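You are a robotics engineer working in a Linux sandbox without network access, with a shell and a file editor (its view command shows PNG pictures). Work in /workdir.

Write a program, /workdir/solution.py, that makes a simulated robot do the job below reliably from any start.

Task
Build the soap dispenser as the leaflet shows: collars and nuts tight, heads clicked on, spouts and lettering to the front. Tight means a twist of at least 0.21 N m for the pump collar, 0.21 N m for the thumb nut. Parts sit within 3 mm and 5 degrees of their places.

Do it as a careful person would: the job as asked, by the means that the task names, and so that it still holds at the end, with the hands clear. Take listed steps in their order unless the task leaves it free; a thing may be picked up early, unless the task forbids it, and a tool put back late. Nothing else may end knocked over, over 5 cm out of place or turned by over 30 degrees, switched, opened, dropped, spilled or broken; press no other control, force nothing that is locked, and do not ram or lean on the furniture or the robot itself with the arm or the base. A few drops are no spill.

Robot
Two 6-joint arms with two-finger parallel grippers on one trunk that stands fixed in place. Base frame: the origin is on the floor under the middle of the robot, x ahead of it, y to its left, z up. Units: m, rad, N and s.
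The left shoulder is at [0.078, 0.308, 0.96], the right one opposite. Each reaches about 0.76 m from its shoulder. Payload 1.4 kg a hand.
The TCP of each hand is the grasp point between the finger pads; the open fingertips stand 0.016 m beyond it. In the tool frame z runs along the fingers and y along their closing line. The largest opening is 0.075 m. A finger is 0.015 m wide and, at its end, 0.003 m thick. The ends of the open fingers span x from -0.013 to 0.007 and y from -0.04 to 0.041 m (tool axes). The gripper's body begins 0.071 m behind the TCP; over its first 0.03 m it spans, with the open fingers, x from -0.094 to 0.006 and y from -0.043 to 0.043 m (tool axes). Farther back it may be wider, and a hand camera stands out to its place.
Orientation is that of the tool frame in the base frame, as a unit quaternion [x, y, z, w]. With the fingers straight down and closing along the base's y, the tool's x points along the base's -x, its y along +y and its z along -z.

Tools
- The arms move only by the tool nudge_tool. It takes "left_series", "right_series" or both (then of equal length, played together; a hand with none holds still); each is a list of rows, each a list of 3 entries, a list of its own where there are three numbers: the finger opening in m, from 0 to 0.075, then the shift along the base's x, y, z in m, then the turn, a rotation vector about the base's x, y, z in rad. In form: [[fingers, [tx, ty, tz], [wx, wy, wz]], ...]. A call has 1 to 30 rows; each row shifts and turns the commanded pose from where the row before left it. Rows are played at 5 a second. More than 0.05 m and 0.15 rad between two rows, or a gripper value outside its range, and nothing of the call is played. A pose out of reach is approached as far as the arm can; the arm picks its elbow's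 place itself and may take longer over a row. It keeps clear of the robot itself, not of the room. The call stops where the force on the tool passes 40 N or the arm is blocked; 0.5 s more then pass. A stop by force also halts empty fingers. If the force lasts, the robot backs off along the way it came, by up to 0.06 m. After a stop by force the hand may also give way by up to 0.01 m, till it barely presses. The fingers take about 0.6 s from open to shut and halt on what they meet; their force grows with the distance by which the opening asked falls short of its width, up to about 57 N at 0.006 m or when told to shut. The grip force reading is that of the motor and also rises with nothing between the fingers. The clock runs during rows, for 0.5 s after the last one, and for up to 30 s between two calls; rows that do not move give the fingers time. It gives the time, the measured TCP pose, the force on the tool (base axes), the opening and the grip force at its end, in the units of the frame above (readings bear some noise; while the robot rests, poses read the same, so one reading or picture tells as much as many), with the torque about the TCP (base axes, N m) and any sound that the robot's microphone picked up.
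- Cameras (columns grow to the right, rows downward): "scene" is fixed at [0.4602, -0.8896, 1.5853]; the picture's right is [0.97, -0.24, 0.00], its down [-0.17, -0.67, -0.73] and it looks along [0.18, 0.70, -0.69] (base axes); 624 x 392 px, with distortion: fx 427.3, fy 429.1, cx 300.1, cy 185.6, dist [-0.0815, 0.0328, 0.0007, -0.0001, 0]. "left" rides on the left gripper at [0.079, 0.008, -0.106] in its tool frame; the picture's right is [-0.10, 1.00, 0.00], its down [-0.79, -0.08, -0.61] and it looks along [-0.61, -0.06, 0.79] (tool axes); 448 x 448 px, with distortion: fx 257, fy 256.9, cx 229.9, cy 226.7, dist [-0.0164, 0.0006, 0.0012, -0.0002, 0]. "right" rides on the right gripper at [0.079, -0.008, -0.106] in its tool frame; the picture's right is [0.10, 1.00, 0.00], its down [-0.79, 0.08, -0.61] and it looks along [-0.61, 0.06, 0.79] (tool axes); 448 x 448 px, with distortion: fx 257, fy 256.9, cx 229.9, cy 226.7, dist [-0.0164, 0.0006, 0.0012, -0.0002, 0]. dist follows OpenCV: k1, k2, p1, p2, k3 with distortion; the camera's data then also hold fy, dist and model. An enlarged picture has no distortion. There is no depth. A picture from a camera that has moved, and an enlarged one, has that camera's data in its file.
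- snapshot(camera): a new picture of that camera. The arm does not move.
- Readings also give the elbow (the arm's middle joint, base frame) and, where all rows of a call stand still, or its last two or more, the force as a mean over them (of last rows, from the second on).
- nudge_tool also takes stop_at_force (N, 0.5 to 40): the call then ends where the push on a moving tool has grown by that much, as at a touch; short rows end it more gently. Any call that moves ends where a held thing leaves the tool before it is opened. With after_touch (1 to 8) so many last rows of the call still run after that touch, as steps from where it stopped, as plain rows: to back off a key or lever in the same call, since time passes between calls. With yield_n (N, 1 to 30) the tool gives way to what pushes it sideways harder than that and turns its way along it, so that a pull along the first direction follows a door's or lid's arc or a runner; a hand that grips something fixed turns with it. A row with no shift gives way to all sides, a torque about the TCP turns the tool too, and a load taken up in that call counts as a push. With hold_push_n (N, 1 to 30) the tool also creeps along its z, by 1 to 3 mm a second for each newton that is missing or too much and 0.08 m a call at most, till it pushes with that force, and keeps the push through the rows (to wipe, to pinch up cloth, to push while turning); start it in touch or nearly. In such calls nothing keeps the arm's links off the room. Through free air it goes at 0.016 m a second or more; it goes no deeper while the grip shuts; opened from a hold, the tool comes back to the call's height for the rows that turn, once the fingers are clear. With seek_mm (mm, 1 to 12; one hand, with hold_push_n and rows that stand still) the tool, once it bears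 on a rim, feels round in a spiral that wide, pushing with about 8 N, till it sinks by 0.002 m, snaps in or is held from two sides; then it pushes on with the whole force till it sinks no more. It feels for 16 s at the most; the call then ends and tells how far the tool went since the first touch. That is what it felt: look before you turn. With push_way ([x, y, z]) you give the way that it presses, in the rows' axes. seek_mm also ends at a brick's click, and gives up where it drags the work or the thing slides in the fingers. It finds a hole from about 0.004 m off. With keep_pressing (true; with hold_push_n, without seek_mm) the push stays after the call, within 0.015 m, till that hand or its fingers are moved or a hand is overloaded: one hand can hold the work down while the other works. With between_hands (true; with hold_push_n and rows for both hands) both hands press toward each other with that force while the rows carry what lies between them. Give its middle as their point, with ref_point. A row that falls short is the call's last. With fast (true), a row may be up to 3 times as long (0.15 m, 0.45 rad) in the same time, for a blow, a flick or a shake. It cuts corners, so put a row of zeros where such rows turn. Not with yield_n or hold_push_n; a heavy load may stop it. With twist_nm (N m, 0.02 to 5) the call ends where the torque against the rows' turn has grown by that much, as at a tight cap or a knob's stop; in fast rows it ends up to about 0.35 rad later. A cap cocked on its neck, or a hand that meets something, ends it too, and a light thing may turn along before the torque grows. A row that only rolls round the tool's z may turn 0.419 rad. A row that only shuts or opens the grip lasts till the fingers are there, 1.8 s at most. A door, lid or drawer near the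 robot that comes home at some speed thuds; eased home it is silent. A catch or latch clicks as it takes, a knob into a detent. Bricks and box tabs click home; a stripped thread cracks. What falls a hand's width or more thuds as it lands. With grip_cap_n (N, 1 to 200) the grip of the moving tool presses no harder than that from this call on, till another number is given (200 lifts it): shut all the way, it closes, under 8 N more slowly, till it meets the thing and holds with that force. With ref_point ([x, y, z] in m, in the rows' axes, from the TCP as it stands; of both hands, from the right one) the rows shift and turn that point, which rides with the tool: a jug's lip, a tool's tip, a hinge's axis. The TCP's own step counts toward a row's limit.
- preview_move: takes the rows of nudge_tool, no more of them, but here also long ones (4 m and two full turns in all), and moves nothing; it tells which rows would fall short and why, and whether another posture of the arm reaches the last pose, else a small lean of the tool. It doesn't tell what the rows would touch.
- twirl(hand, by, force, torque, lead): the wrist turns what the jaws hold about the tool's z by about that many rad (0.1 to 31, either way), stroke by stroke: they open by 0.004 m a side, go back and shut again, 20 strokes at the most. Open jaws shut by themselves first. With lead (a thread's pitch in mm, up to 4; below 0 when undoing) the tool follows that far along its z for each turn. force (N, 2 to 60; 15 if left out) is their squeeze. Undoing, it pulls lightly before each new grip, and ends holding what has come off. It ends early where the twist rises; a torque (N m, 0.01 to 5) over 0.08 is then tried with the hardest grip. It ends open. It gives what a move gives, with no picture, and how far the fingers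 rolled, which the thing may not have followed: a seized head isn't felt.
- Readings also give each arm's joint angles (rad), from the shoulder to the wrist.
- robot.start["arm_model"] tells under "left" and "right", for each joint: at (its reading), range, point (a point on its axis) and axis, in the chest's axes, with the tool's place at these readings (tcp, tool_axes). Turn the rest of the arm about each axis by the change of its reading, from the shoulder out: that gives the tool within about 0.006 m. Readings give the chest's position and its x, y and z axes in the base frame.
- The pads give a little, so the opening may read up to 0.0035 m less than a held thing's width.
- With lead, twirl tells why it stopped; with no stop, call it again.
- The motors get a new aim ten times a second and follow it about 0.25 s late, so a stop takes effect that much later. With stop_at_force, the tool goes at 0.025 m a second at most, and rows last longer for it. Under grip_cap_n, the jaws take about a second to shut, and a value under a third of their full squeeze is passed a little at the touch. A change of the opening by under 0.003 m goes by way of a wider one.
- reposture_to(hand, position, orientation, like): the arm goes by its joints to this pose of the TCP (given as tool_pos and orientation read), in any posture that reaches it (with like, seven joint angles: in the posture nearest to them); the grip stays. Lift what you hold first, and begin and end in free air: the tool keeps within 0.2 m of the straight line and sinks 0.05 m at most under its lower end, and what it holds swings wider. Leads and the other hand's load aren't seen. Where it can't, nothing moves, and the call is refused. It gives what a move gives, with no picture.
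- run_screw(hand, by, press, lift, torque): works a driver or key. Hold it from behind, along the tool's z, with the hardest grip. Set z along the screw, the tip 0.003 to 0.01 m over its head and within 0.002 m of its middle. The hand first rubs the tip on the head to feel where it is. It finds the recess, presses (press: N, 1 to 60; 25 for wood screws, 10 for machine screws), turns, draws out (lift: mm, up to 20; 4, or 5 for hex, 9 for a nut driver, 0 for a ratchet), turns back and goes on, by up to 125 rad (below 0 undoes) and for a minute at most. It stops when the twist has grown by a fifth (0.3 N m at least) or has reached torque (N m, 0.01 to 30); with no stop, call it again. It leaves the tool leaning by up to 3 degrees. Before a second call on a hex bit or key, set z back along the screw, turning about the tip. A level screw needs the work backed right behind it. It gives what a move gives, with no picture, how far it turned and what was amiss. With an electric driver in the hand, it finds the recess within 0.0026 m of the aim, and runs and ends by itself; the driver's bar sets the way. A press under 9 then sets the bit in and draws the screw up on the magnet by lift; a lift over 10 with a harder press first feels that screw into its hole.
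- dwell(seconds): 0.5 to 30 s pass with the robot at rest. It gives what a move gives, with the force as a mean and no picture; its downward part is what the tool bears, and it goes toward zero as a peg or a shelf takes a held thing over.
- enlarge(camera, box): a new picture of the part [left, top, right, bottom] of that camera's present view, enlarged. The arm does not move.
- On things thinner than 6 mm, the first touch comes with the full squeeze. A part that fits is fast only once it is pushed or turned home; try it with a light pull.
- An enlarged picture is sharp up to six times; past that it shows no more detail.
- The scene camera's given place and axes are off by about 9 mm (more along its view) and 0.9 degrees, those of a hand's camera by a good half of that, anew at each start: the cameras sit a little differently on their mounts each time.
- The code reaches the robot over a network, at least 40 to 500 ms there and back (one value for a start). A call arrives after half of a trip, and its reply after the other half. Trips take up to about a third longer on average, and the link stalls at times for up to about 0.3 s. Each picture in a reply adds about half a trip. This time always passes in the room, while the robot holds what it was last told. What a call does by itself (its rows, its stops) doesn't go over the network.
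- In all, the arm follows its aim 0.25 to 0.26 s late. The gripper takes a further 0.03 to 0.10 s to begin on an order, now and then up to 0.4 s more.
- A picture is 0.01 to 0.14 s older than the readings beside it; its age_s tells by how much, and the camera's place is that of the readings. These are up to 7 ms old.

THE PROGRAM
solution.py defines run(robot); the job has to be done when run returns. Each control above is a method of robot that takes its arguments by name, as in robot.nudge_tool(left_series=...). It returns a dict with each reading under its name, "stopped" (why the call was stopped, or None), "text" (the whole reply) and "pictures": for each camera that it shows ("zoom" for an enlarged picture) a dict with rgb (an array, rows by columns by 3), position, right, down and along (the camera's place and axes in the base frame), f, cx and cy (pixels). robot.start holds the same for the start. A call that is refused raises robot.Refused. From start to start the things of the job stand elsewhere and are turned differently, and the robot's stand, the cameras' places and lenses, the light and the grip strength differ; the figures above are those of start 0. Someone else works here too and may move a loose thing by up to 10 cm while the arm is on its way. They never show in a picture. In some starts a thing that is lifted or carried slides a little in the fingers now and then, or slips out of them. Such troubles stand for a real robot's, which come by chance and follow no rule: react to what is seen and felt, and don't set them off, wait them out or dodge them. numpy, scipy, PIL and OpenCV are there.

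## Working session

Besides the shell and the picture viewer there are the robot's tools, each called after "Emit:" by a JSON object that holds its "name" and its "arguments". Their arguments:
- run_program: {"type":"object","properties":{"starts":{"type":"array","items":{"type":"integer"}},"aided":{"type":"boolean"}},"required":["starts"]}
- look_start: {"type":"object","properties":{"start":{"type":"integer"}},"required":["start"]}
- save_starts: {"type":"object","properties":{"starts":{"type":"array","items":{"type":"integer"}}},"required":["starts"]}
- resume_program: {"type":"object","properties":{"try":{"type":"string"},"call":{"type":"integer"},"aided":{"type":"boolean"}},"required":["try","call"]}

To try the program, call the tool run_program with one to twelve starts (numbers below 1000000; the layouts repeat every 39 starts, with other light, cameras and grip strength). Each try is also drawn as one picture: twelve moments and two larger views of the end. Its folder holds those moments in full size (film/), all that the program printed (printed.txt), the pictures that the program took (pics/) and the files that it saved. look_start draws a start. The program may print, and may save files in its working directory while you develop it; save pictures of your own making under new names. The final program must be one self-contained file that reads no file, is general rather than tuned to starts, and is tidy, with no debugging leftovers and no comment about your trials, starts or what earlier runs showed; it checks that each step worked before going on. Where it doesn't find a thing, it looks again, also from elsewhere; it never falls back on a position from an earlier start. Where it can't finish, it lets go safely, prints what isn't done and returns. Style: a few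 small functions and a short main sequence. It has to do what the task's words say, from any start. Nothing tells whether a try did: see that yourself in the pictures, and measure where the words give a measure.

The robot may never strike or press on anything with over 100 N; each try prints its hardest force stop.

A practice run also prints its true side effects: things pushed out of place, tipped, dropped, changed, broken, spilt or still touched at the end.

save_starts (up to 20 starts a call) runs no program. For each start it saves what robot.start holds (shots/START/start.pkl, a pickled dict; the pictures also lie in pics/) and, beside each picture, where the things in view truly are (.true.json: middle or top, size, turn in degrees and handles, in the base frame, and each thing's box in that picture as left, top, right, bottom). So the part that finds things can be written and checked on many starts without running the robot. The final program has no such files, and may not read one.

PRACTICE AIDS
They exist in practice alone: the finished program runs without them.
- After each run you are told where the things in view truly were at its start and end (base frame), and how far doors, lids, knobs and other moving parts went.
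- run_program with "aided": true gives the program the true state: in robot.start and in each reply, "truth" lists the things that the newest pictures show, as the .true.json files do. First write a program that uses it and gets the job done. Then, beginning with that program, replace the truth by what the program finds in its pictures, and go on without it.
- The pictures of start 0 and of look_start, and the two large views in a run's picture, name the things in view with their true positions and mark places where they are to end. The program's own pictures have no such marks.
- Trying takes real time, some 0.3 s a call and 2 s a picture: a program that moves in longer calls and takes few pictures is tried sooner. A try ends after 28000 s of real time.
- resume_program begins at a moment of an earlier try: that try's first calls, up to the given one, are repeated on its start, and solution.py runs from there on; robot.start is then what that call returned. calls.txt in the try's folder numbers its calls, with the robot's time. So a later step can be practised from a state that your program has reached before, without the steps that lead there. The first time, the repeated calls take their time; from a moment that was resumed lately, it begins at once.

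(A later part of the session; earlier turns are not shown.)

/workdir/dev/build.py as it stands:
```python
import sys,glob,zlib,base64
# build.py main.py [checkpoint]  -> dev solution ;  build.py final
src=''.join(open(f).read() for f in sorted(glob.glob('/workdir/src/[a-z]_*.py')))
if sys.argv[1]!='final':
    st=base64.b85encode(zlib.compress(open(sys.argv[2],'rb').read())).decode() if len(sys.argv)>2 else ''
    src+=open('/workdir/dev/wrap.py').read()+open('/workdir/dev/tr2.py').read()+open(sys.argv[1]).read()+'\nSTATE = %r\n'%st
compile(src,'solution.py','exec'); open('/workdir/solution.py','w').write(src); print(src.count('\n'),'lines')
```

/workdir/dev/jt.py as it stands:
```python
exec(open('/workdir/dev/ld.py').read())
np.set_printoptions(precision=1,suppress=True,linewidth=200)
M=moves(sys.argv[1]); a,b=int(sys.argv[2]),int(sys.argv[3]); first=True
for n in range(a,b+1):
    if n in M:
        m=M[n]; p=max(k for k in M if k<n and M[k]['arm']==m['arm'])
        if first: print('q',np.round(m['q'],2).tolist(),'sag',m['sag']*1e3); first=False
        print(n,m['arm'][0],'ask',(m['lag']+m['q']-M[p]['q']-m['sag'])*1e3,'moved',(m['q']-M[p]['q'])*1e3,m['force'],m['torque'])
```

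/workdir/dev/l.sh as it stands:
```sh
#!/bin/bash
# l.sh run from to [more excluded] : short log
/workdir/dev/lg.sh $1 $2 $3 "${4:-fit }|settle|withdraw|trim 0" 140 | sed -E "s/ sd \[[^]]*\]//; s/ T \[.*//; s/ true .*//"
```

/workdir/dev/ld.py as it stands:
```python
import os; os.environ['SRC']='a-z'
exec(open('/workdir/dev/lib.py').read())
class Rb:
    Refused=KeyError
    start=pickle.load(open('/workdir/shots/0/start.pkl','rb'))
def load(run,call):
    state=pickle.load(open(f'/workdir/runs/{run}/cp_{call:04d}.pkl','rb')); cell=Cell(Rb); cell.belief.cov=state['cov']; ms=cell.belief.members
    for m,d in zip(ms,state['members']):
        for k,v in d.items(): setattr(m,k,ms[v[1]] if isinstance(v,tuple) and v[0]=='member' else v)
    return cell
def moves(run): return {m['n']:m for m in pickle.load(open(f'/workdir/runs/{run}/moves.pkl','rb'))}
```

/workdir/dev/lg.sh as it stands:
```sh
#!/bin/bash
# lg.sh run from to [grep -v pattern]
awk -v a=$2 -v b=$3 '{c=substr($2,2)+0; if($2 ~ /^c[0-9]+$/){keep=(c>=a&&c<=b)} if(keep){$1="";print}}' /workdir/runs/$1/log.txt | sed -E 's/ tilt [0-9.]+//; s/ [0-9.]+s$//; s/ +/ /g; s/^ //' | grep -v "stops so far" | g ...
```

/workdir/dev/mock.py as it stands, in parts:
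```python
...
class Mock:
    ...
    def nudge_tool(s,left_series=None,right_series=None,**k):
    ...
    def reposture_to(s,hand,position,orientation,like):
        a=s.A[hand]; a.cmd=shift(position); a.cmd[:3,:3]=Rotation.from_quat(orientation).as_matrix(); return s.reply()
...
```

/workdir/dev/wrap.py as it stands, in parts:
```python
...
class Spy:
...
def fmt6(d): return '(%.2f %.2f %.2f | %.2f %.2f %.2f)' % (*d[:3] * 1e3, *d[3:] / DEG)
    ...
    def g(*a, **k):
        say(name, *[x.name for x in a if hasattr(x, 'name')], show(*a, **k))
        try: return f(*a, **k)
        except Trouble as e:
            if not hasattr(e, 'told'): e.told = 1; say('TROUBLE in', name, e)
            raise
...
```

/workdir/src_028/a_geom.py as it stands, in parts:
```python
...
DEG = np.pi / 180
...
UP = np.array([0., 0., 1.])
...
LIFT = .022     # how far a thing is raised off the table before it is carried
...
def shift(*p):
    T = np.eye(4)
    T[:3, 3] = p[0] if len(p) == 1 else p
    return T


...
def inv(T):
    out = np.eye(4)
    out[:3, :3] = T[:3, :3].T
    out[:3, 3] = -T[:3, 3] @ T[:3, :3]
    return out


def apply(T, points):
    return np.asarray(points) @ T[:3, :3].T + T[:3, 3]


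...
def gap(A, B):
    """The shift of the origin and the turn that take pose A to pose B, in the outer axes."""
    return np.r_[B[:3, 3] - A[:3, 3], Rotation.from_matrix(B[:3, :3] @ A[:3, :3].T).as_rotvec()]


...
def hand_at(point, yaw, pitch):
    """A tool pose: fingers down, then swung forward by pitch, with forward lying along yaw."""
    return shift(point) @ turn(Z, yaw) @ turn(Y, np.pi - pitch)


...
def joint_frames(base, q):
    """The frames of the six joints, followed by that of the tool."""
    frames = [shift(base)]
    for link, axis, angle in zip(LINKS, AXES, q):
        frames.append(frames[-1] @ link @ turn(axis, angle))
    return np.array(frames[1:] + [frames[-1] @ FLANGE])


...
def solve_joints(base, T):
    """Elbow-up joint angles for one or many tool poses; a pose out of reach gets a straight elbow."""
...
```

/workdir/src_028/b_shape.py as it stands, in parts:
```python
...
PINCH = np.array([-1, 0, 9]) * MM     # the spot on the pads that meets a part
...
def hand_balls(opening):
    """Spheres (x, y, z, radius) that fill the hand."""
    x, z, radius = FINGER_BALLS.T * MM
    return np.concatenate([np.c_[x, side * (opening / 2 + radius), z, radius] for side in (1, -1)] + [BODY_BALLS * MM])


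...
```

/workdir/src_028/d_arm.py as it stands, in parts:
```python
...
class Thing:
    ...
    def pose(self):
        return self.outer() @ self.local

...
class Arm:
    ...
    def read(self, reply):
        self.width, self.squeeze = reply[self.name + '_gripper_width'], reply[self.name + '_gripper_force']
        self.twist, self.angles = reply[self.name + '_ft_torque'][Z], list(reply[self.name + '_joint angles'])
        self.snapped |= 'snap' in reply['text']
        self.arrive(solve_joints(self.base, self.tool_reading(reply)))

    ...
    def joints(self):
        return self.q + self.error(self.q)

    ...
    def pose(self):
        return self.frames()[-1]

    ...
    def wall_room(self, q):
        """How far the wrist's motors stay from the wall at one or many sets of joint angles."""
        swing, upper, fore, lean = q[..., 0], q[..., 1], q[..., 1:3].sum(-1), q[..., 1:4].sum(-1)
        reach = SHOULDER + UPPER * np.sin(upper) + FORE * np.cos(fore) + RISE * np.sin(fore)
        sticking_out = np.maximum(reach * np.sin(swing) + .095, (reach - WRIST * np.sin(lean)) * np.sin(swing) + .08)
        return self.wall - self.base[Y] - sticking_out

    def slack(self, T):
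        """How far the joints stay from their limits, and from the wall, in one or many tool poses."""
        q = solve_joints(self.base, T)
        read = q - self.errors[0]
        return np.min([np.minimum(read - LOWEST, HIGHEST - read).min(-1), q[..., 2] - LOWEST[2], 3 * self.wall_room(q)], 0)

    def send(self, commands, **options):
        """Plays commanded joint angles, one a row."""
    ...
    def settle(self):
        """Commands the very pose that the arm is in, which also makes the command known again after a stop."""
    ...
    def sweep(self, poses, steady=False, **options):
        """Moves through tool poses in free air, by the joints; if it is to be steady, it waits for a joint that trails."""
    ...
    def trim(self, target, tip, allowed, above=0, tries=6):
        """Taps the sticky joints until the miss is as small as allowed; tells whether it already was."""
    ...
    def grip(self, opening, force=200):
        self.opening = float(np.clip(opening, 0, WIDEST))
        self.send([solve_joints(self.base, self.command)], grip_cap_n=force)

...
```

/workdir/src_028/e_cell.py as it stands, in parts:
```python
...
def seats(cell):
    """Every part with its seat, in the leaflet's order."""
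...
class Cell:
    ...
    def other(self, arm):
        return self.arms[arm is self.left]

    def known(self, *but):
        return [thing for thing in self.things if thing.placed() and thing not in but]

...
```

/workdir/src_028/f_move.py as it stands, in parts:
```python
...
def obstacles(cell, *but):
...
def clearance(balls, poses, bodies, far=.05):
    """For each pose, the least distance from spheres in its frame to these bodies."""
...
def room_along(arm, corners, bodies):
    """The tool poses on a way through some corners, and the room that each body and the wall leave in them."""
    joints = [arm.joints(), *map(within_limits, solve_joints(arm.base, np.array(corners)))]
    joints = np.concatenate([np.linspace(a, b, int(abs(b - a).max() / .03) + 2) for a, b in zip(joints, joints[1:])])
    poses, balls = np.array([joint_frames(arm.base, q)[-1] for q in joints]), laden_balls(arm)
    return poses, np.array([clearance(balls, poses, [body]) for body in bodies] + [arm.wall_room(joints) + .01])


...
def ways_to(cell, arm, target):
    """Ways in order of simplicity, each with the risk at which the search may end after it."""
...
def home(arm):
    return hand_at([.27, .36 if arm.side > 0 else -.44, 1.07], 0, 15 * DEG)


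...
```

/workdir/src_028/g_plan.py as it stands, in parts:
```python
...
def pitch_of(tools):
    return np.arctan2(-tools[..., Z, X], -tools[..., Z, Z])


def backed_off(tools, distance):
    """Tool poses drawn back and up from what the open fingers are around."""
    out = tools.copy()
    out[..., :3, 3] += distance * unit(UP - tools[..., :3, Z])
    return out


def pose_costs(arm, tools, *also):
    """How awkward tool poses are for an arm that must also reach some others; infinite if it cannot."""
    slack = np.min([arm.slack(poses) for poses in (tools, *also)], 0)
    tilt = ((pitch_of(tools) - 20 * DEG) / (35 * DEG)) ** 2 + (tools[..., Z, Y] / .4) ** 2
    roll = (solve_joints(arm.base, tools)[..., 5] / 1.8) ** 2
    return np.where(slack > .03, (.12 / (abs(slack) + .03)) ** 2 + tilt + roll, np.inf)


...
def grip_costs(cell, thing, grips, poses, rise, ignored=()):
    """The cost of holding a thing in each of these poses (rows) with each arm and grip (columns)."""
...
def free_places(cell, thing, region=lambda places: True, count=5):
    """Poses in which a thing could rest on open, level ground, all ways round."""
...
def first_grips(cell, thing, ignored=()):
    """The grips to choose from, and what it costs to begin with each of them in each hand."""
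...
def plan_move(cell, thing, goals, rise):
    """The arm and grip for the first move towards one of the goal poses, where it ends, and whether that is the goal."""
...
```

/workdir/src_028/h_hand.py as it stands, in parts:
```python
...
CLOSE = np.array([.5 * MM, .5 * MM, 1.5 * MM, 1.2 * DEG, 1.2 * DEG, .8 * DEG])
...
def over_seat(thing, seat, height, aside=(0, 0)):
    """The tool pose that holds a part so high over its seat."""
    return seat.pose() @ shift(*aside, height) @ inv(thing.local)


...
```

```bash
cd /workdir; cat > dev/t.py <<'E'
exec(open('/workdir/dev/ld.py').read())
np.set_printoptions(precision=3,suppress=True,linewidth=200)
for run,c in (('028_start40',328),('028_start57',337)):
    cell=load(run,c); arm=cell.left; thing=arm.held
    print(run,'q',arm.joints(),'slack',arm.slack(arm.pose()),'home q',solve_joints(arm.base,home(arm)),arm.slack(home(arm)),arm.wall, arm.wall_room(arm.joints()),arm.errors[0])
    seat=cell.seats[thing]; T=over_seat(thing,seat,seat.clear+.018)
    print('target',T[:3,3],solve_joints(arm.base,T),arm.slack(T))
    bodies=obstacles(cell, arm.held)[1:] + cell.other(arm).bodies(10)
    names=['room']+[t.name for t in cell.known(arm.held)]+['fore','body','hand','wall']
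    for k,(corners,b) in enumerate(ways_to(cell,arm,T)):
        room=room_along(arm,corners,bodies)[1]
        bad=room.min(1) < np.minimum(room[:, [0, -1]].min(1), 0) - .002
        print(k,[(names[i],room[i].min().round(4),room[i].argmin(),room.shape[1],room[i,[0,-1]]) for i in np.flatnonzero(bad)])
        if k>8: break
E
python3 dev/t.py
```

```text
028_start40 q [ 0.278 -0.21   0.061 -0.128 -0.066 -0.268] slack 0.005832035473056704 home q [ 0.279 -0.206  0.059 -0.105 -0.071 -0.27 ] -0.01766287634323256 0.6430205262482991 0.19354292171841783 [-0.034 -0.006 -0.029 -0.053  0.026 -0.025]
target [ 0.367 -0.161  0.826] [-1.084  1.123 -0.823 -0.561  0.565  1.092] 0.3575509911828888
0 []
1 []
2 []
3 []
4 []
5 []
6 []
7 []
8 []
9 []
028_start57 q [ 0.278 -0.219  0.067 -0.093 -0.096 -0.263] slack 0.00036241333598432957 home q [ 0.279 -0.206  0.059 -0.105 -0.071 -0.27 ] 0.01194235997534196 0.600771748557866 0.15209931406289806 [-0.032 -0.008 -0.011 -0.023  0.039 -0.055]
target [ 0.36  -0.202  0.824] [-1.185  1.051 -0.557 -1.014  0.756  0.887] 0.6237203040747851
0 []
1 []
2 []
3 []
4 []
5 []
6 []
7 []
8 []
9 []
```

```bash
cd /workdir; cat > dev/t.py <<'E'
exec(open('/workdir/dev/ld.py').read())
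np.set_printoptions(precision=3,suppress=True,linewidth=200)
cell=load('028_start44',976); thing=cell.nuts[0]; seat=cell.seats[thing]
print(thing.pose()[:3,3],[ (t.name,t.pose()[:3,3]) for t in cell.nuts+cell.heads+[cell.bracket]],cell.mats[1].pose()[:3,3])
grips,start=first_grips(cell,thing); print(len(grips),start.reshape(2,-1).min(1))
goals=seat.pose()@thing.shape.turns
on=grip_costs(cell,thing,grips,goals,seat.clear+.018); print(on.reshape(len(goals),2,-1).min((0,2)))
tools=thing.pose()@np.array([g.tool for g in grips]); arm=cell.right
pc=pose_costs(arm,tools,shift(LIFT*UP)@tools,backed_off(tools,.06)); ok=np.isfinite(pc); print(ok.sum())
balls=hand_balls(.04)
for (b,n) in zip(obstacles(cell,thing),['trunk','room']+[t.name for t in cell.known(thing)]):
    c=clearance(balls,tools[ok],[b]); print(n,(c<0).sum(),c.min().round(4))
E
python3 dev/t.py
```

```text
[ 0.324 -0.311  0.758] [('nut 1', array([ 0.324, -0.311,  0.758])), ('nut 2', array([ 0.326, -0.374,  0.758])), ('head 1', array([ 0.4  , -0.409,  0.758])), ('head 2', array([ 0.4  , -0.339,  0.758])), ('head 3', array([ 0.4  , -0.268,  0.758])), ('bracket', array([ 0.395, -0.014,  0.752]))] [ 0.525 -0.339  0.758]
144 [ inf 1.03]
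[0.507 0.638]
79
trunk 16 -0.0279
room 0 0.0069
left mat 0 0.05
right mat 48 -0.0011
bracket 0 0.0244
green plate 0 0.05
purple plate 0 0.05
orange plate 0 0.05
green refill 0 0.05
purple refill 0 0.05
orange refill 0 0.05
insert 1 0 0.05
insert 2 0 0.05
insert 3 0 0.05
collar 1 0 0.05
collar 2 0 0.05
collar 3 0 0.05
head 1 0 0.05
head 2 0 0.0135
head 3 0 0.0184
nut 2 0 0.0162
lock bar 0 0.0246
```

```bash
cd /workdir; cat >> dev/t.py <<'E'
print((start+on).min(), np.isfinite(start).sum(), np.isfinite(on).sum())
print(plan_move(cell,thing,goals,seat.clear+.018))
E
python3 dev/t.py | tail -12; dev/l.sh 028_start44 960 990 xxx | cut -c1-200 | tail -50
```

```text
insert 1 0 0.05
insert 2 0 0.05
insert 3 0 0.05
collar 1 0 0.05
collar 2 0 0.05
collar 3 0 0.05
head 1 0 0.05
head 2 0 0.0135
head 3 0 0.0184
nut 2 0 0.0162
lock bar 0 0.0246
inf 31 2688
c970 fit l bracket BAD none moved (0.00 0.00 0.00 | 0.00 0.00 0.00) truth [-17.7 -3.4 1.7]
c970 fit l green refill BAD none moved (0.00 0.00 0.00 | 0.00 0.00 0.00) truth [-18.5 -4.1 0.9]
c970 fit l purple refill BAD none moved (0.00 0.00 0.00 | 0.00 0.00 0.00) truth [-17.7 -3.9 1.2]
c970 fit l orange refill BAD none moved (0.00 0.00 0.00 | 0.00 0.00 0.00) truth [-18. -3.6 0.9]
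c970 fit l insert 1 BAD none moved (0.00 0.00 0.00 | 0.00 0.00 0.00) truth [-17.4 -4.3 1.6]
c970 fit l insert 2 OK sc 0.34 tint 1.00 n 88 sur 0.7 moved (0.00 0.21 -0.22 | 0.05 0.03 0.02) truth [-17.6 -3.7 1.8]
c970 fit l insert 3 OK sc 0.43 tint 1.00 n 29 sur 0.1 moved (0.16 0.01 -0.01 | 0.00 -0.02 0.05) truth [-18. -4.5 1.7]
c970 fit l collar 1 BAD none moved (0.00 0.00 0.00 | 0.00 0.00 0.00) truth [-18.2 -3.9 2.2]
c970 fit l collar 2 BAD none moved (0.00 0.00 0.00 | 0.00 0.00 0.00) truth [-17.4 -3.8 2.1]
c970 fit l collar 3 OK sc 0.58 tint 1.00 n 131 sur 4.5 moved (-0.16 -0.26 0.57 | -0.10 -0.05 -0.03) truth [-17.7 -3.4 2.2]
c970 fit l lock bar OK sc 0.61 tint 1.00 n 725 sur 7.8 moved (0.00 -0.07 -0.05 | -0.05 0.00 0.00) truth [-18.2 -4.2 1.6]
c970 SEAT lock bar True (-0.7 0.2 0.1 | -0.1 0.5 -0.0)
c970 let_go left
c972 grip 59.1 -> 59.0 0N
c975 fit l bracket OK sc 0.54 tint 1.00 n 397 sur 1.7 moved (0.13 -0.12 -0.22 | -0.01 -0.05 -0.04) truth [-17.7 -3.2 1.6]
c975 fit l green refill BAD none moved (0.00 0.00 0.00 | 0.00 0.00 0.00) truth [-18.6 -4. 0.7]
c975 fit l purple refill BAD none moved (0.00 0.00 0.00 | 0.00 0.00 0.00) truth [-17.7 -3.7 1.1]
c975 fit l orange refill BAD none moved (0.00 0.00 0.00 | 0.00 0.00 0.00) truth [-18. -3.5 0.9]
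c975 fit l insert 1 OK sc 0.56 tint 1.00 n 94 sur 3.6 moved (0.02 0.50 -0.25 | 0.04 0.18 -0.08) truth [-17. -4.1 1.5]
c975 fit l insert 2 BAD none moved (0.00 0.00 0.00 | 0.00 0.00 0.00) truth [-17.3 -3.5 1.7]
c975 fit l insert 3 BAD none moved (0.00 0.00 0.00 | 0.00 0.00 0.00) truth [-17.7 -4.3 1.7]
c975 fit l collar 1 OK sc 0.26 tint 1.00 n 261 sur 2.2 moved (0.19 0.15 -0.05 | 0.02 0.10 -0.02) truth [-17.5 -3.7 2. ]
c975 fit l collar 2 BAD none moved (0.00 0.00 0.00 | 0.00 0.00 0.00) truth [-16.9 -3.5 1.9]
c975 fit l collar 3 BAD none moved (0.00 0.00 0.00 | 0.00 0.00 0.00) truth [-17.3 -3.4 2.1]
c975 fit l lock bar OK sc 0.55 tint 1.00 n 439 sur 15.7 moved (-0.33 0.03 0.87 | -1.34 0.43 -0.02) truth [-17.4 -4.1 2. ]
c976 fit l bracket OK sc 0.52 tint 1.00 n 32 sur 1.8 moved (0.42 -0.32 0.31 | -0.10 -0.00 0.16) truth [-17.1 -3. 1.7]
c976 fit l green refill BAD none moved (0.00 0.00 0.00 | 0.00 0.00 0.00) truth [-17.9 -3.8 0.7]
c976 fit l purple refill BAD none moved (0.00 0.00 0.00 | 0.00 0.00 0.00) truth [-17.1 -3.5 1.1]
c976 fit l orange refill BAD none moved (0.00 0.00 0.00 | 0.00 0.00 0.00) truth [-17.4 -3.2 1. ]
c976 fit l insert 1 BAD none moved (0.00 0.00 0.00 | 0.00 0.00 0.00) truth [-16.8 -3.9 1.5]
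c976 fit l insert 2 BAD none moved (0.00 0.00 0.00 | 0.00 0.00 0.00) truth [-17.1 -3.3 1.7]
c976 fit l insert 3 OK sc 0.36 tint 1.00 n 86 sur 0.6 moved (0.02 -0.00 -0.06 | -0.02 0.02 -0.01) truth [-17.4 -4.1 1.8]
c976 fit l collar 1 BAD none moved (0.00 0.00 0.00 | 0.00 0.00 0.00) truth [-17.4 -3.4 2. ]
c976 fit l collar 2 BAD none moved (0.00 0.00 0.00 | 0.00 0.00 0.00) truth [-16.7 -3.2 1.9]
c976 fit l collar 3 OK sc 0.56 tint 1.00 n 152 sur 0.3 moved (-0.03 -0.02 0.05 | 0.02 -0.00 -0.01) truth [-17. -3.1 2.2]
c976 fit l lock bar OK sc 0.64 tint 1.00 n 719 sur 7.3 moved (-0.05 0.20 -1.11 | 0.84 -0.09 -0.03) truth [-17.3 -3.9 0.9]
c976 SEAT lock bar True (-0.4 0.2 -0.6 | -0.4 0.3 -0.1)
c976 CHECKPOINT lock bar
c976 FAILED nut 1 : no grip brings the nut 1 to its place
c976 recover
c978 grip 71.0 -> 71.1 0N
c981 grip 57.1 -> 57.3 0N
c982 lose nut 1
c982 check_bracket
c984 fit l bracket OK sc 0.37 tint 0.95 n 351 sur 2.4 moved (12.08 -0.83 0.36 | 0.10 -0.20 0.20) truth [-6.4 -4.8 1.7]
c984 find_again nut 1
c987 discover r nut 1 sc 0.51 tint 1.00 n 77 sur 0.3 (324.8 -304.3 758.3 | -0.0 -0.1 -0.2)
c987 FAILED nut 1 : no grip brings the nut 1 to its place
c987 recover
c989 grip 75.0 -> 75.1 0NTraceback (most recent call last):
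  File "/workdir/dev/t.py", line 14, in <module>
    print(plan_move(cell,thing,goals,seat.clear+.018))
          ~~~~~~~~~^^^^^^^^^^^^^^^^^^^^^^^^^^^^^^^^^^
  File "/workdir/src/g_plan.py", line 99, in plan_move
    raise Trouble(f'no grip brings the {thing.name} to its place', thing)
Trouble: no grip brings the nut 1 to its place
```

```bash
cd /workdir; cat > dev/t.py <<'E'
exec(open('/workdir/dev/ld.py').read())
np.set_printoptions(precision=3,suppress=True,linewidth=200)
cell=load('028_start44',976); thing=cell.nuts[0]; seat=cell.seats[thing]
grips,start=first_grips(cell,thing)
goals=seat.pose()@thing.shape.turns
on=grip_costs(cell,thing,grips,goals,seat.clear+.018)
P=np.round([pitch_of(g.tool)/DEG for g in grips]); 
stops=free_places(cell,thing); print(len(stops), np.unique(stops[:,:3,3].round(3),axis=0))
rest=grip_costs(cell,thing,grips,stops,LIFT)
for p in np.unique(P):
    m=P==p; print(p,start.reshape(2,-1)[:,m].min(1),on.reshape(len(on),2,-1)[:,:,m].min((0,2)),rest.reshape(len(rest),2,-1)[:,:,m].min((0,2)))
    T=np.array([g.tool for g in grips])[m][0]; b=hand_balls(.04); print('   low',(apply(T,b[:,:3])[:,2]-b[:,3]).min())
print(thing.pose()[2,3],cell.mats[1].pose(), (inv(cell.mats[1].pose())@thing.pose())[:3,3])
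E
python3 dev/t.py
```

```text
90 [[0.366 0.561 0.75 ]
 [0.446 0.541 0.75 ]
 [0.506 0.501 0.75 ]
 [0.545 0.301 0.75 ]
 [0.545 0.381 0.75 ]]
8.0 [ inf 1.03] [0.577   inf] [0.303   inf]
   low 0.0027184870161609718
15.0 [  inf 1.173] [0.507   inf] [0.221   inf]
   low 0.0021344936847949992
22.0 [inf inf] [0.538 0.638] [0.252   inf]
   low 0.0016528492393871968
30.0 [inf inf] [0.675 0.658] [0.364   inf]
   low 0.0012368602791855868
38.0 [inf inf] [0.907 0.866] [0.57  inf]
   low 0.0009719720032090799
46.0 [inf inf] [1.225 1.202] [1.026   inf]
   low 0.0008633401604436065
0.7581014456029017 [[ 1.     0.001  0.011  0.525]
 [-0.001  1.     0.005 -0.339]
 [-0.011 -0.005  1.     0.758]
 [ 0.     0.     0.     1.   ]] [-0.2    0.028 -0.002]
```

```bash
cd /workdir; cat dev/off.py | head -40; ls runs/028_start40 | grep -v jpg | head -30; head -5 runs/028_start40/calls.txt | cut -c1-400; dev/jt.py 2>/dev/null; python3 dev/jt.py 028_start40 215 240
```

```text
exec(open('/workdir/dev/ld.py').read())
import glob
np.set_printoptions(precision=1,suppress=True,linewidth=200)
cell=Cell(Rb)
for run in sorted(glob.glob('/workdir/runs/028_start*'))+['/workdir/runs/025_start43']:
  M=moves(run.split('/')[-1]); log=open(run+'/log.txt').read(); out=[]
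  for arm in cell.arms:
    st=[int(l.split()[1][1:]) for l in log.split('\n') if ' settle '+arm.name in l]
    ms=[m for n,m in sorted(M.items()) if m['arm']==arm.name]; A=[];y=[];N=[]
    for p,m,nx in zip(ms,ms[1:],ms[2:]):
        if (nx['sag']!=m['sag']).any():
            F=joint_frames(arm.base,m['q']); Ji=np.linalg.inv(joint_twists(F,F[-1][:3,3])); G=gravity_torques(F)
            r=m['lag']-.93*arm.dead_band(m['q'])*m['way']-np.array([0,-.57*G[1],-1.3,0,.9-19*G[4],0])*1e-3
            for j in range(6):
                if abs(m['way'][j])==1 and abs(r[j])<.03: A.append(Ji[j,:3]); y.append(r[j]); N.append(m['n'])
    A,y,N=map(np.array,(A,y,N)); s=''
    cut=st[0] if st else 9999
    for sel in (N<cut,N>=cut):
        if sel.sum()>60:
            d=np.linalg.lstsq(A[sel],y[sel],rcond=None)[0]; s+=' %s n%d rms %.1f>%.1f'%(d*1e3,sel.sum(),1e3*y[sel].std(),1e3*(y[sel]-A[sel]@d).std())
        s+=' |'
    out.append(arm.name[0]+s)
  print(run[-2:],*out)
calls.txt
cp_0071.pkl
cp_0203.pkl
cp_0328.pkl
film
film.png
fits.pkl
log.txt
moves.pkl
pics
printed.txt
solution.py
1 5.5 s nudge_tool
2 7.7 s nudge_tool
3 8.9 s nudge_tool
4 9.0 s enlarge
5 10.3 s nudge_tool
q [-0.54, -0.03, 0.59, -0.38, 0.73, 1.84] sag [ 0.  -3.9 -1.5 -0.   0.6  0. ]
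215 r ask [  60.    38.1  664.  -308.6  556.4 1243.8] moved [  55.5   23.7  649.2 -300.9  535.6 1225.9] [-0.6, -2.6, 3.0] [-0.04, 0.1, -0.03]
218 l ask [ -0.3 -52.   64.5 -62.9  34.1  -3. ] moved [ -3.2  -5.9  27.5 -34.6  17.2   0.5] [4.9, -10.0, -0.5] [0.04, 0.14, -0.02]
221 l ask [ 1.   5.2 -1.4 -9.6 -5.3 -1.2] moved [  0.3   1.9 -16.   -8.7  -2.   -1.8] [-3.9, 8.3, -1.2] [-0.02, -0.07, -0.01]
222 l ask [0.  9.8 0.  9.7 0.  0. ] moved [ -1.2  29.4 -20.9  29.2   0.2   0.6] [-0.1, 1.8, -0.7] [0.02, 0.0, -0.03]
223 l ask [ 0.  -3.7  0.  -0.   4.2 12.1] moved [-1.3 -2.5  3.5 -2.3  3.3 15.3] [-2.0, 3.9, -1.1] [-0.04, 0.02, 0.0]
224 l ask [ 0.  -3.1  0.  -2.3  4.7 -6.2] moved [ 0.3 -0.5 -0.2 -1.2  1.5 -3. ] [-0.1, 0.7, -0.6] [0.02, 0.0, -0.01]
225 l ask [ 0.  -2.9  0.  -0.   2.8 -2.1] moved [ -0.    1.6 -17.6   6.7  -0.2  -0.4] [-2.6, 3.2, -0.9] [-0.04, -0.02, -0.03]
226 l ask [ 1.9 -0.   1.2  3.9 -2.6 -7.7] moved [ 0.2  0.1 -7.   9.9 -0.3 -5.6] [-3.6, 7.8, -1.4] [-0.04, -0.03, -0.02]
228 l ask [ 0.9  6.7 -9.4  6.3 -5.9 -0.9] moved [  1.4  22.1 -34.5  15.9  -3.2  -0.3] [-1.1, 1.8, -0.3] [0.03, -0.02, 0.01]
229 l ask [-0.  -0.1  0.3  8.2 -3.9 -2.3] moved [-1.7  0.9 -2.8 21.5 -1.7 -1.3] [-2.4, 5.8, -1.4] [0.03, 0.03, 0.02]
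230 l ask [  0.9   0.3   0.1 -10.7  -3.   -0.8] moved [  0.1   2.2 -19.2   1.2  -0.7   0.1] [-3.3, 10.1, -1.3] [-0.04, -0.05, -0.03]
231 l ask [ 1.   3.4  0.8  1.1 -2.2 -0.3] moved [ -0.4   7.  -42.7  27.7  -1.9   0.5] [-3.9, 8.2, -0.3] [-0.05, -0.05, -0.08]
232 l ask [ 3.1 15.6  3.9  1.7 -5.1 -0.2] moved [ -0.8  24.1 -12.3  14.1  -3.7   1.5] [0.8, -0.9, 0.9] [0.04, 0.03, -0.04]
233 l ask [ 1.8  2.2  0.6 -2.4  3.5  0.1] moved [  0.3   7.1 -25.4  10.7   1.2  -0.2] [-0.3, 2.2, 0.4] [0.01, 0.04, -0.01]
235 l ask [2.7 1.5 5.8 2.2 1.  0.8] moved [ 0.2  5.3  1.   8.1 -0.1  1.4] [-2.6, 4.1, -0.6] [0.03, 0.01, -0.02]
236 l ask [ 1.   0.9  0.2 -2.7  3.7  1.7] moved [ 0.6 -0.4  7.5 -9.4 -1.  -1.2] [-4.2, 7.1, -1.8] [-0.05, 0.0, -0.03]
237 l ask [ 0.8 -0.4 -0.   1.1  4.8  1.3] moved [ 0.1 -1.3 -1.8 -1.1  4.9  2.6] [-1.9, 2.9, -0.1] [0.0, -0.02, 0.01]
238 l ask [0.5 0.4 0.2 3.4 1.1 0.6] moved [ -0.9  14.2 -34.3  23.1   1.2   3.7] [-2.7, 5.5, -0.8] [-0.06, -0.01, 0.04]
239 l ask [ 0.7  1.6  0.5  3.6  0.7 -0.4] moved [ -0.2   4.2 -27.8  16.9  -1.1  -1.4] [-3.1, 6.8, -1.4] [-0.06, 0.02, -0.02]
240 l ask [ 1.7  6.4  1.6  4.3 -0.7  0.3] moved [  0.8  27.2 -50.1  30.3  -0.7   1.2] [-1.5, 3.2, -0.1] [-0.01, 0.0, -0.03]
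```

```bash
cd /workdir; cat > dev/x3.py <<'E'
def dev_main(cell,state):
    arm=cell.left; R=arm.robot
    def pv(rows):
        r=R.r.preview_move(left_series=rows); print({k:v for k,v in r.items() if k not in('pictures',)})
    pv([[.07,[0,0,0],[0,0,0]]])
    pv([[.07,[.7,0,0],[0,0,0]]])
    pv([[.07,[.1,0,0],[0,0,0]]]*5)
    r=R.r.nudge_tool(left_series=[[.07,[.03,0,0],[0,0,0]]]); print(r['text']); print([k for k in r])
    r=R.r.reposture_to(hand='left',position=[.4,.3,.95],orientation=[0,1,0,0]); print(r['text'])
    pv([[.07,[0,0,0],[0,0,0]]])
E
python3 dev/build.py dev/x3.py
```

```text
2318 lines
```

Emit:
{"name": "run_program", "arguments": {"starts": [40]}}

```text
start 40: the program ran to its end; ended at 5 s after 6 calls; force stops 0; side effects: none; picture: runs/031_start40/film.png
truly, at the start (base frame, m): dispenser bracket middle [0.375, -0.098, 0.818], turned 75.0 degrees; shampoo plate middle [0.428, 0.225, 0.773], turned -90.0 degrees; shampoo refill middle [0.649, 0.242, 0.812], turned 115.0 degrees; pump insert middle [0.545, -0.323, 0.831], turned -90.0 degrees; conditioner plate middle [0.428, 0.135, 0.773], turned -90.0 degrees; conditioner refill middle [0.614, 0.143, 0.812], turned 11.0 degrees; pump insert middle [0.545, -0.385, 0.831], turned -90.0 degrees; body wash plate middle [0.428, 0.315, 0.773], turned -90.0 degrees; body wash refill middle [0.487, 0.007, 0.771], turned -38.0 degrees; pump insert middle [0.545, -0.447, 0.831], turned -90.0 degrees; lock bar middle [0.353, 0.225, 0.77], turned -90.0 degrees; pump collar middle [0.478, -0.315, 0.766], turned -90.0 degrees; pump head middle [0.407, -0.315, 0.768], turned -90.0 degrees; pump collar middle [0.478, -0.385, 0.766], turned -90.0 degrees; pump head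 middle [0.407, -0.385, 0.768], turned -90.0 degrees; pump collar middle [0.478, -0.455, 0.766], turned -90.0 degrees
truly, at the end (base frame, m): dispenser bracket middle [0.375, -0.098, 0.818], turned 75.0 degrees; shampoo plate middle [0.428, 0.225, 0.773], turned -90.0 degrees; shampoo refill middle [0.649, 0.242, 0.812], turned 115.0 degrees; pump insert middle [0.545, -0.323, 0.831], turned -90.0 degrees; conditioner plate middle [0.428, 0.135, 0.773], turned -90.0 degrees; conditioner refill middle [0.614, 0.143, 0.812], turned 11.0 degrees; pump insert middle [0.545, -0.385, 0.831], turned -90.0 degrees; body wash plate middle [0.428, 0.315, 0.773], turned -90.0 degrees; body wash refill middle [0.487, 0.007, 0.771], turned -38.0 degrees; pump insert middle [0.545, -0.447, 0.831], turned -90.0 degrees; lock bar middle [0.353, 0.225, 0.77], turned -90.0 degrees; pump collar middle [0.478, -0.315, 0.766], turned -90.0 degrees; pump head middle [0.407, -0.315, 0.768], turned -90.0 degrees; pump collar middle [0.478, -0.385, 0.766], turned -90.0 degrees; pump head middle [0.407, -0.385, 0.768], turned -90.0 degrees; pump collar middle [0.478, -0.455, 0.766], turned -90.0 degrees
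 rad; no clear posture reaches the last pose from here)'}
{'stopped': None, 'text': 'left hand would fall short: row 2, 3, 4, 5 (row 2: joint 4 at its end (1 is at the shoulder); short by 0.099 m and 0.0 rad; no clear posture reaches the last pose from here)', 'left hand would fall short': 'row 2, 3, 4, 5 (row 2: joint 4 at its end (1 is at the shoulder); short by 0.099 m and 0.0 rad; no clear posture reaches the last pose from here)'}
time: 4.0
left_tool_pos: [0.2984, 0.0517, 0.9781]
left_orientation: [0.002, 1.0, -0.001, 0.01]
left_force: [-4.3, 3.5, -2.9]
left_ft_torque: [-0.01, -0.08, 0.13]
left_gripper_width: 0.07
left_gripper_force: 0.1
left_joint angles: [0.728, 0.389, 0.0, 1.361, 1.374, 1.583, 0.723]
left_elbow: [0.1517, 0.2206, 1.2051]
right_tool_pos: [0.2111, -0.5138, 0.9757]
right_orientation: [0.005, 1.0, 0.001, 0.0]
right_force: [-0.3, 0.3, 0.1]
right_ft_torque: [0.0, 0.01, -0.02]
right_gripper_width: 0.0749
right_gripper_force: 0.0
right_joint angles: [-0.833, 0.068, 0.0, 1.772, 1.302, 1.571, -0.822]
right_elbow: [0.0847, -0.3284, 1.2254]
left joints allow a turn about the tool's z of: [2.967, -1.222]
chest position: [0.0, 0.0001, 0.9599]
chest axes: [[1.0, 0.0, 0.0], [0.0, 1.0, 0.0], [0.0, 0.0, 1.0]]
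['stopped', 'text', 'time', 'left_tool_pos', 'left_orientation', 'left_force', 'left_ft_torque', 'left_gripper_width', 'left_gripper_force', 'left_joint angles', 'left_elbow', 'right_tool_pos', 'right_orientation', 'right_force', 'right_ft_torque', 'right_gripper_width', 'right_gripper_force', 'right_joint angles', 'right_elbow', "left joints allow a turn about the tool's z of", 'chest position', 'chest axes', 'pictures']
time: 5.3
left_tool_pos: [0.4005, 0.3021, 0.9583]
left_orientation: [-0.03, 1.0, 0.005, 0.008]
left_force: [0.0, -0.3, 2.1]
left_ft_torque: [0.07, 0.08, 0.05]
left_gripper_width: 0.07
left_gripper_force: 0.0
left_joint angles: [-0.007, 0.422, 0.0, 1.395, 1.309, 1.581, 0.052]
left_elbow: [0.1875, 0.2994, 1.2]
right_tool_pos: [0.2112, -0.5137, 0.9757]
right_orientation: [0.005, 1.0, 0.001, 0.0]
right_force: [0.2, -0.4, -0.7]
right_ft_torque: [0.0, 0.04, 0.02]
right_gripper_width: 0.0749
right_gripper_force: 0.1
right_joint angles: [-0.833, 0.068, 0.0, 1.772, 1.302, 1.571, -0.822]
right_elbow: [0.0847, -0.3284, 1.2254]
chest position: [0.0, 0.0001, 0.9599]
chest axes: [[1.0, 0.0001, 0.0], [-0.0001, 1.0, 0.0001], [0.0, -0.0001, 1.0]]
{'stopped': None, 'text': 'every row is in reach', 'every row is in reach': ''}
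t 0 calls 0 real 7
```

```bash
cd /workdir; cat > dev/x3.py <<'E'
def dev_main(cell,state):
    arm=cell.left; R=arm.robot.r
    def edge(P0,d):
        lo,hi=0,.32
        for _ in range(12):
            t=(lo+hi)/2; g=gap(arm.command,shift(t*np.array(d))@P0)
            g0=gap(arm.command,P0)
            r=R.preview_move(left_series=[[.07,g0[:3].tolist(),g0[3:].tolist()],[.07,(t*np.array(d)).tolist(),[0,0,0]]])
            if 'every' in r['text']: lo=t
            else: hi=t
        return lo*1e3
    def probe(tag):
        e=np.array([edge(hand_at([.45,.3,.8],0,.3),[1,0,0]),edge(hand_at([.06,-.1,.8],-1.57,.3),[0,-1,0]),edge(hand_at([.3,.3,.5],0,.1),[0,0,-1])])
        print(tag,e,'reading-command',fmt6(gap(arm.command,joint_frames(arm.base,arm.q)[-1])))
    probe('start')
    arm.sweep([home(arm)]); probe('home')
    arm.sweep([hand_at([.4,.2,1.0],0,.4)]); probe('moved')
    arm.settle(); probe('settle')
    arm.sweep([hand_at([.45,.0,1.0],0,.5)]); arm.settle(); probe('settle')
    arm.sweep([hand_at([.35,.3,1.0],0.3,.3)]); arm.settle(); probe('settle')
    arm.sweep([hand_at([.4,.2,1.0],0,.4)]); probe('moved')
    arm.grip(.03); probe('grip')
E
python3 dev/build.py dev/x3.py
```

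```text
2330 lines
```

Emit:
{"name": "run_program", "arguments": {"starts": [40]}}

```text
start 40: the program ran to its end; ended at 51 s after 297 calls; force stops 0; side effects: none; picture: runs/032_start40/film.png
truly, at the start (base frame, m): dispenser bracket middle [0.375, -0.098, 0.818], turned 75.0 degrees; shampoo plate middle [0.428, 0.225, 0.773], turned -90.0 degrees; shampoo refill middle [0.649, 0.242, 0.812], turned 115.0 degrees; pump insert middle [0.545, -0.323, 0.831], turned -90.0 degrees; conditioner plate middle [0.428, 0.135, 0.773], turned -90.0 degrees; conditioner refill middle [0.614, 0.143, 0.812], turned 11.0 degrees; pump insert middle [0.545, -0.385, 0.831], turned -90.0 degrees; body wash plate middle [0.428, 0.315, 0.773], turned -90.0 degrees; body wash refill middle [0.487, 0.007, 0.771], turned -38.0 degrees; pump insert middle [0.545, -0.447, 0.831], turned -90.0 degrees; lock bar middle [0.353, 0.225, 0.77], turned -90.0 degrees; pump collar middle [0.478, -0.315, 0.766], turned -90.0 degrees; pump head middle [0.407, -0.315, 0.768], turned -90.0 degrees; pump collar middle [0.478, -0.385, 0.766], turned -90.0 degrees; pump head middle [0.407, -0.385, 0.768], turned -90.0 degrees; pump collar middle [0.478, -0.455, 0.766], turned -90.0 degrees
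truly, at the end (base frame, m): dispenser bracket middle [0.375, -0.098, 0.818], turned 75.0 degrees; shampoo plate middle [0.428, 0.225, 0.773], turned -90.0 degrees; shampoo refill middle [0.649, 0.242, 0.812], turned 115.0 degrees; pump insert middle [0.545, -0.323, 0.831], turned -90.0 degrees; conditioner plate middle [0.428, 0.135, 0.773], turned -90.0 degrees; conditioner refill middle [0.614, 0.143, 0.812], turned 11.0 degrees; pump insert middle [0.545, -0.385, 0.831], turned -90.0 degrees; body wash plate middle [0.428, 0.315, 0.773], turned -90.0 degrees; body wash refill middle [0.487, 0.007, 0.771], turned -38.0 degrees; pump insert middle [0.545, -0.447, 0.831], turned -90.0 degrees; lock bar middle [0.353, 0.225, 0.77], turned -90.0 degrees; pump collar middle [0.478, -0.315, 0.766], turned -90.0 degrees; pump head middle [0.407, -0.315, 0.768], turned -90.0 degrees; pump collar middle [0.478, -0.385, 0.766], turned -90.0 degrees; pump head middle [0.407, -0.385, 0.768], turned -90.0 degrees; pump collar middle [0.478, -0.455, 0.766], turned -90.0 degrees
start [170.7   0.  162.6] reading-command (-0.00 0.00 0.00 | -0.00 -0.00 0.00)
home [171.8   0.    0. ] reading-command (7.70 0.04 0.09 | 0.72 -0.73 0.70)
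moved [171.4   0.  162.6] reading-command (-8.24 2.49 -1.81 | 0.08 1.58 -0.59)
settle [171.6   0.  162.6] reading-command (1.53 0.08 -0.89 | 0.01 -0.18 -0.01)
settle [171.4   0.  163.4] reading-command (0.41 0.39 -2.73 | 0.19 0.39 0.11)
settle [170.7   0.  162.7] reading-command (-0.40 0.16 -1.63 | 0.08 0.45 0.02)
moved [171.4   0.  162.7] reading-command (-7.60 2.89 -1.87 | -0.66 1.62 0.78)
grip [171.4   0.  162.7] reading-command (-6.70 2.39 -1.67 | -0.66 1.38 0.78)
t 47 calls 9 real 85
```

```bash
cd /workdir; grep -h "   >" runs/028_start*/log.txt | cut -d'>' -f2- | sed -E 's/[0-9.]+/N/g' | sort | uniq -c | sort -rn | head -20; grep "   >" runs/028_start40/log.txt | head -20 | cut -c1-220; cat dev/x2.py; cat runs/030_start40/printed.txt | head -60 | cut -c1-200
```

```text
     38  right hand out of reach, approached as far as the arm can: row N (row N: the arm would meet the other arm; short by N m and N rad)
     16  heard: snap
      7  left hand out of reach, approached as far as the arm can: row N (row N: the arm would meet the other arm; short by N m and N rad)
      4  the left forearm leant on something, up to N N
      2  stopped in row N (left hand): the arm was blocked (forearm on something outside); the commanded pose is now the measured one
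      2  right hand out of reach, approached as far as the arm can: row N (row N: the arm can't take that pose from this posture; short by N m and N rad)
      1  stopped in row N (left hand): the force on the tool passed its limit at N N (the readings are from after the stop); the commanded pose is now the measured one
      1  right hand out of reach, approached as far as the arm can: row N (row N: joint N at its end (N is at the shoulder); short by N m and N rad)
      1  heard: thud
 558.8 c263    > left hand out of reach, approached as far as the arm can: row 14 (row 14: the arm would meet the other arm; short by 0.004 m and 0.0 rad)
 558.8 c263    > the left forearm leant on something, up to 4 N
def line_up(cell,viewers,seat,rim,hover,aside=(0,0)):
    a=viewers[-1]; np.set_printoptions(precision=0,suppress=True,linewidth=200)
    def test(tag):
        say(tag,'q',np.round(a.q,2).tolist())
        for j,s in ((None,0),(None,0),(1,1),(1,-1),(2,1),(2,-1),(3,1),(3,-1),(4,1),(4,-1),(0,1),(0,-1)):
            q=a.q; tap=np.zeros(6)
            if j is not None: tap[j]=s*1.25*a.dead_band(q)[j]
            r=a.send(q+a.sag+np.outer([1,0,0],tap)); say('  tap',j,s,'moved',(a.q-q)*1e3,r['left_force'],[l[:150] for l in r['text'].split('\n') if 'allow' in l or 'short' in l])
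    a.slide(over_seat(a.held,seat,rim+.008),pace=.2); test('near')
    a.slide(over_seat(a.held,seat,rim+.05),pace=.3); test('higher')
    go(cell,cell.right,home(cell.right)); test('alone')
    raise SystemExit
def dev_main(cell,state):
    cell.mats[0].shape=left_mat_shape()
    try: install(cell,cell.plates[2])
    except SystemExit: pass
t 544 calls 256 real 388
```

```bash
cd /workdir; grep -E "tap|near|higher|alone" runs/030_start40/log.txt | cut -c1-120; grep -E "tap|q " runs/029_start40/log.txt | cut -c1-120 | head -50; cat dev/x1.py
```

```text
 494.1 c218 near q [-1.04, 1.14, -0.82, -0.51, 0.52, 1.13]
 495.4 c219   tap None 0 moved [-3. -2.  3. -4.  1. -2.] [-4.2, 8.1, -0.2] ["left joints allow a turn about the tool's z
 496.6 c220   tap None 0 moved [-1.  2. -7.  4. -1.  3.] [-3.0, 7.1, -1.8] ["left joints allow a turn about the tool's z
 497.8 c221   tap 1 1 moved [ -1.  10. -21.  10.  -0.  -2.] [-4.4, 6.4, -1.5] ["left joints allow a turn about the tool'
 499.0 c222   tap 1 -1 moved [ -1.   1. -18.   8.   0.   1.] [-2.4, 6.1, -0.7] ["left joints allow a turn about the tool
 500.2 c223   tap 2 1 moved [  1.   1. -15.  10.  -2.   1.] [-3.7, 7.7, -1.5] ["left joints allow a turn about the tool'
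 501.4 c224   tap 2 -1 moved [ -1.   2. -29.  11.   1.   0.] [-1.7, 4.8, -0.4] ["left joints allow a turn about the tool
 502.8 c225   tap 3 1 moved [  1.  -1. -21.  14.  -2.  -1.] [-2.0, 3.9, -0.5] ["left joints allow a turn about the tool'
 504.0 c226   tap 3 -1 moved [ -0.   3. -10.   4.   1.  -1.] [0.0, -0.8, -0.8] ["left joints allow a turn about the tool
 505.2 c227   tap 4 1 moved [ -0.  -0. -10.   1.   0.  -0.] [-3.8, 7.2, -1.0] ["left joints allow a turn about the tool'
 506.4 c228   tap 4 -1 moved [  0.   5. -13.   8.   0.   2.] [-3.1, 7.1, -1.7] ["left joints allow a turn about the tool
 507.6 c229   tap 0 1 moved [ -1.  -1. -11.   1.  -0.   0.] [-3.0, 5.2, -1.8] ["left joints allow a turn about the tool'
 508.9 c230   tap 0 -1 moved [ 0. -0. -9.  4. -0. -1.] [-2.1, 4.2, -0.7] ["left joints allow a turn about the tool's z o
 510.9 c231 higher q [-1.04, 1.15, -1.02, -0.34, 0.52, 1.13]
 512.1 c232   tap None 0 moved [-2.  2. -1.  3.  2. -1.] [3.0, -5.8, 1.1] ["left joints allow a turn about the tool's z 
 513.3 c233   tap None 0 moved [-3. -1.  3. -3. -1. -2.] [-3.0, 5.1, -1.0] ["left joints allow a turn about the tool's z
 514.6 c234   tap 1 1 moved [ -0.  11. -36.  15.  -1.   2.] [-1.9, 5.0, -1.2] ["left joints allow a turn about the tool'
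 515.8 c235   tap 1 -1 moved [ -1.  18. -51.  26.   1.   1.] [-2.8, 5.4, -0.5] ["left joints allow a turn about the tool
 517.0 c236   tap 2 1 moved [   0.   24. -102.   41.   -2.   -2.] [-0.4, 2.5, 0.8] ["left joints allow a turn about the 
 518.4 c237   tap 2 -1 moved [  0.  12. -67.  26.  -1.   0.] [-2.2, 4.8, 0.6] ["left joints allow a turn about the tool'
 519.6 c238   tap 3 1 moved [ -0.   3. -56.  25.   1.   1.] [-1.5, 0.7, 0.7] ["left joints allow a turn about the tool's
 520.9 c239   tap 3 -1 moved [  1. -23.  37. -25.  -3.  -1.] [-0.5, 0.2, -0.7] ["left joints allow a turn about the tool
 522.1 c240   tap 4 1 moved [ -0.  22. -37.  23.   1.  -0.] [0.3, -1.2, -0.6] ["left joints allow a turn about the tool'
 523.3 c241   tap 4 -1 moved [  1. -10.  83. -28.  -1.   1.] [2.3, -1.5, -2.8] ["left joints allow a turn about the tool
 524.5 c242   tap 0 1 moved [  0.  -9.  17. -11.   1.  -1.] [-1.3, 1.6, -2.0] ["left joints allow a turn about the tool'
 525.7 c243   tap 0 -1 moved [ -2.   7. -66.  28.   1.  -0.] [-2.1, 2.6, 0.8] ["left joints allow a turn about the tool'
 529.4 c244 alone q [-1.04, 1.21, -1.3, -0.22, 0.52, 1.13]
 530.6 c245   tap None 0 moved [  0. -35.  50. -30.  -2.   0.] [-0.6, 1.4, 0.3] ["left joints allow a turn about the too
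 531.8 c246   tap None 0 moved [  1.   7. -42.  18.  -0.  -1.] [0.7, -0.3, 0.1] ["left joints allow a turn about the too
 533.0 c247   tap 1 1 moved [  0.   6.  31. -10.   1.   0.] [2.2, -2.9, -1.4] ["left joints allow a turn about the tool'
 534.2 c248   tap 1 -1 moved [-0.  7.  9.  1.  1.  2.] [2.6, -2.9, -0.6] ["left joints allow a turn about the tool's z o
 535.5 c249   tap 2 1 moved [ -1.  22. -82.  37.   0.  -1.] [-2.0, 2.6, 0.2] ["left joints allow a turn about the tool's
 536.9 c250   tap 2 -1 moved [  0. -22.  95. -34.  -2.  -0.] [2.9, -2.7, -0.7] ["left joints allow a turn about the tool
 538.3 c251   tap 3 1 moved [ -0. -23.  -9.  -9.   1.  -2.] [-2.4, 4.1, -0.4] ["left joints allow a turn about the tool'
 539.5 c252   tap 3 -1 moved [  1.  34. -77.  40.  -2.   3.] [1.5, -1.3, -0.5] ["left joints allow a turn about the tool
 540.7 c253   tap 4 1 moved [  0. -45.  66. -38.   1.  -1.] [-0.9, 1.9, -0.5] ["left joints allow a turn about the tool'
 542.0 c254   tap 4 -1 moved [ -1.  46. -75.  49.  -0.   1.] [1.5, -1.3, -1.7] ["left joints allow a turn about the tool
 543.2 c255   tap 0 1 moved [ -1. -27. 110. -49.   2.  -1.] [2.5, -5.1, -1.7] ["left joints allow a turn about the tool'
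 544.4 c256   tap 0 -1 moved [ -0.  16. -66.  26.  -0.  -0.] [-2.0, 3.5, -0.5] ["left joints allow a turn about the tool
def dev_main(cell,state):
    np.set_printoptions(precision=1,suppress=True,linewidth=200)
    for a in cell.arms: a.sweep([home(a)])
    a=cell.left; a.errors*=0
    def loop(tag,d,j,amp):
        q0=a.q.copy(); up=[];dn=[]
        for s in (.5,1,1.5,1,.5,0,-.5,-1,-1.5,-1,-.5,0,.5,1,1.5):
            prev=locals().get('last',0); r=a.send([q0+d*s*amp]*2); (up if s>prev else dn).append(q0+d*s*amp-a.q); last=s
        u,v=np.mean([up[2],up[-1],up[-2]],0),np.mean(dn[-3:],0)
        F=joint_frames(a.base,q0); say(tag,'up',np.array(up)[:,j]*1e3,'dn',np.array(dn)[:,j]*1e3); print(tag,'q3 %.2f'%q0[2],'bias',(u+v)/2*1e3*(d!=0),'fric',(u-v)/2*1e3*(d!=0))
        a.send([q0]*2); return r
    D=np.array([.6,-.8,1,-.8,.8,.8])
    for k,q in enumerate(([-.9,.85,-.85,-.3,.4,1.],[-.2,.1,.1,-.6,.1,.2])):
        a.sweep([joint_frames(a.base,np.array(q))[-1]],hold=4)
        r=loop('first',D,2,.04)
        for i in range(2):
            a.settle(); say(DEV['last']['text']); loop('settled',D,2,.04)
    say(r['text'])
```

```bash
cd /workdir; cat > dev/x3.py <<'E'
def dev_main(cell,state):
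    arm=cell.left; R=arm.robot.r
    def edge(P0,d,lo,hi):
        for _ in range(7):
            t=(lo+hi)/2; g0=gap(arm.command,P0)
            r=R.preview_move(left_series=[[.07,g0[:3].tolist(),g0[3:].tolist()],[.07,(t*np.array(d)).tolist(),[0,0,0]]])
            if 'every' in r['text']: lo=t
            else: hi=t
        return lo*1e3
    def probe(tag):
        arm.sweep([hand_at([.4,.2,1.0],0,.4)])
        e=np.array([edge(hand_at([.45,.3,.8],0,.3),[1,0,0],.165,.178),edge(hand_at([.3,.3,.5],0,.1),[0,0,-1],.156,.169)])
        print(tag,e)
    arm.sweep([home(arm)]); probe('start')
    for _ in range(2): R.nudge_tool(left_series=[[.07,[.00004,0,0],[0,0,0]]]*30); arm.command=shift(.0012,0,0)@arm.command
    probe('tiny')
    rng=np.random.default_rng(0)
    for k in range(20): arm.sweep([hand_at(np.array([.4,.2,1.0])+rng.uniform(-1,1,3)*[.1,.2,.03],rng.uniform(-.5,.5),rng.uniform(.3,.7))])
    probe('many')
    for k in range(10): arm.trim(shift(rng.normal(0,.002,3))@arm.pose(),PINCH,CLOSE,tries=2)
    probe('trims')
    for k in range(4): arm.sweep([hand_at([.4,.2,1.0],.8*(-1)**k,.4)],pace=2.2,fast=True)
    probe('fast')
    arm.send([solve_joints(arm.base,hand_at([.27,.36,1.1],0,0))]*1); 
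    r=R.nudge_tool(left_series=[[.07,[0,0,.04],[0,0,0]]]*2); print(r['text'][:200]); arm.command=shift(0,0,.08)@arm.command; arm.read(r)
    probe('short')
    arm.settle(); probe('settle')
E
python3 dev/build.py dev/x3.py
```

```text
2335 lines
```

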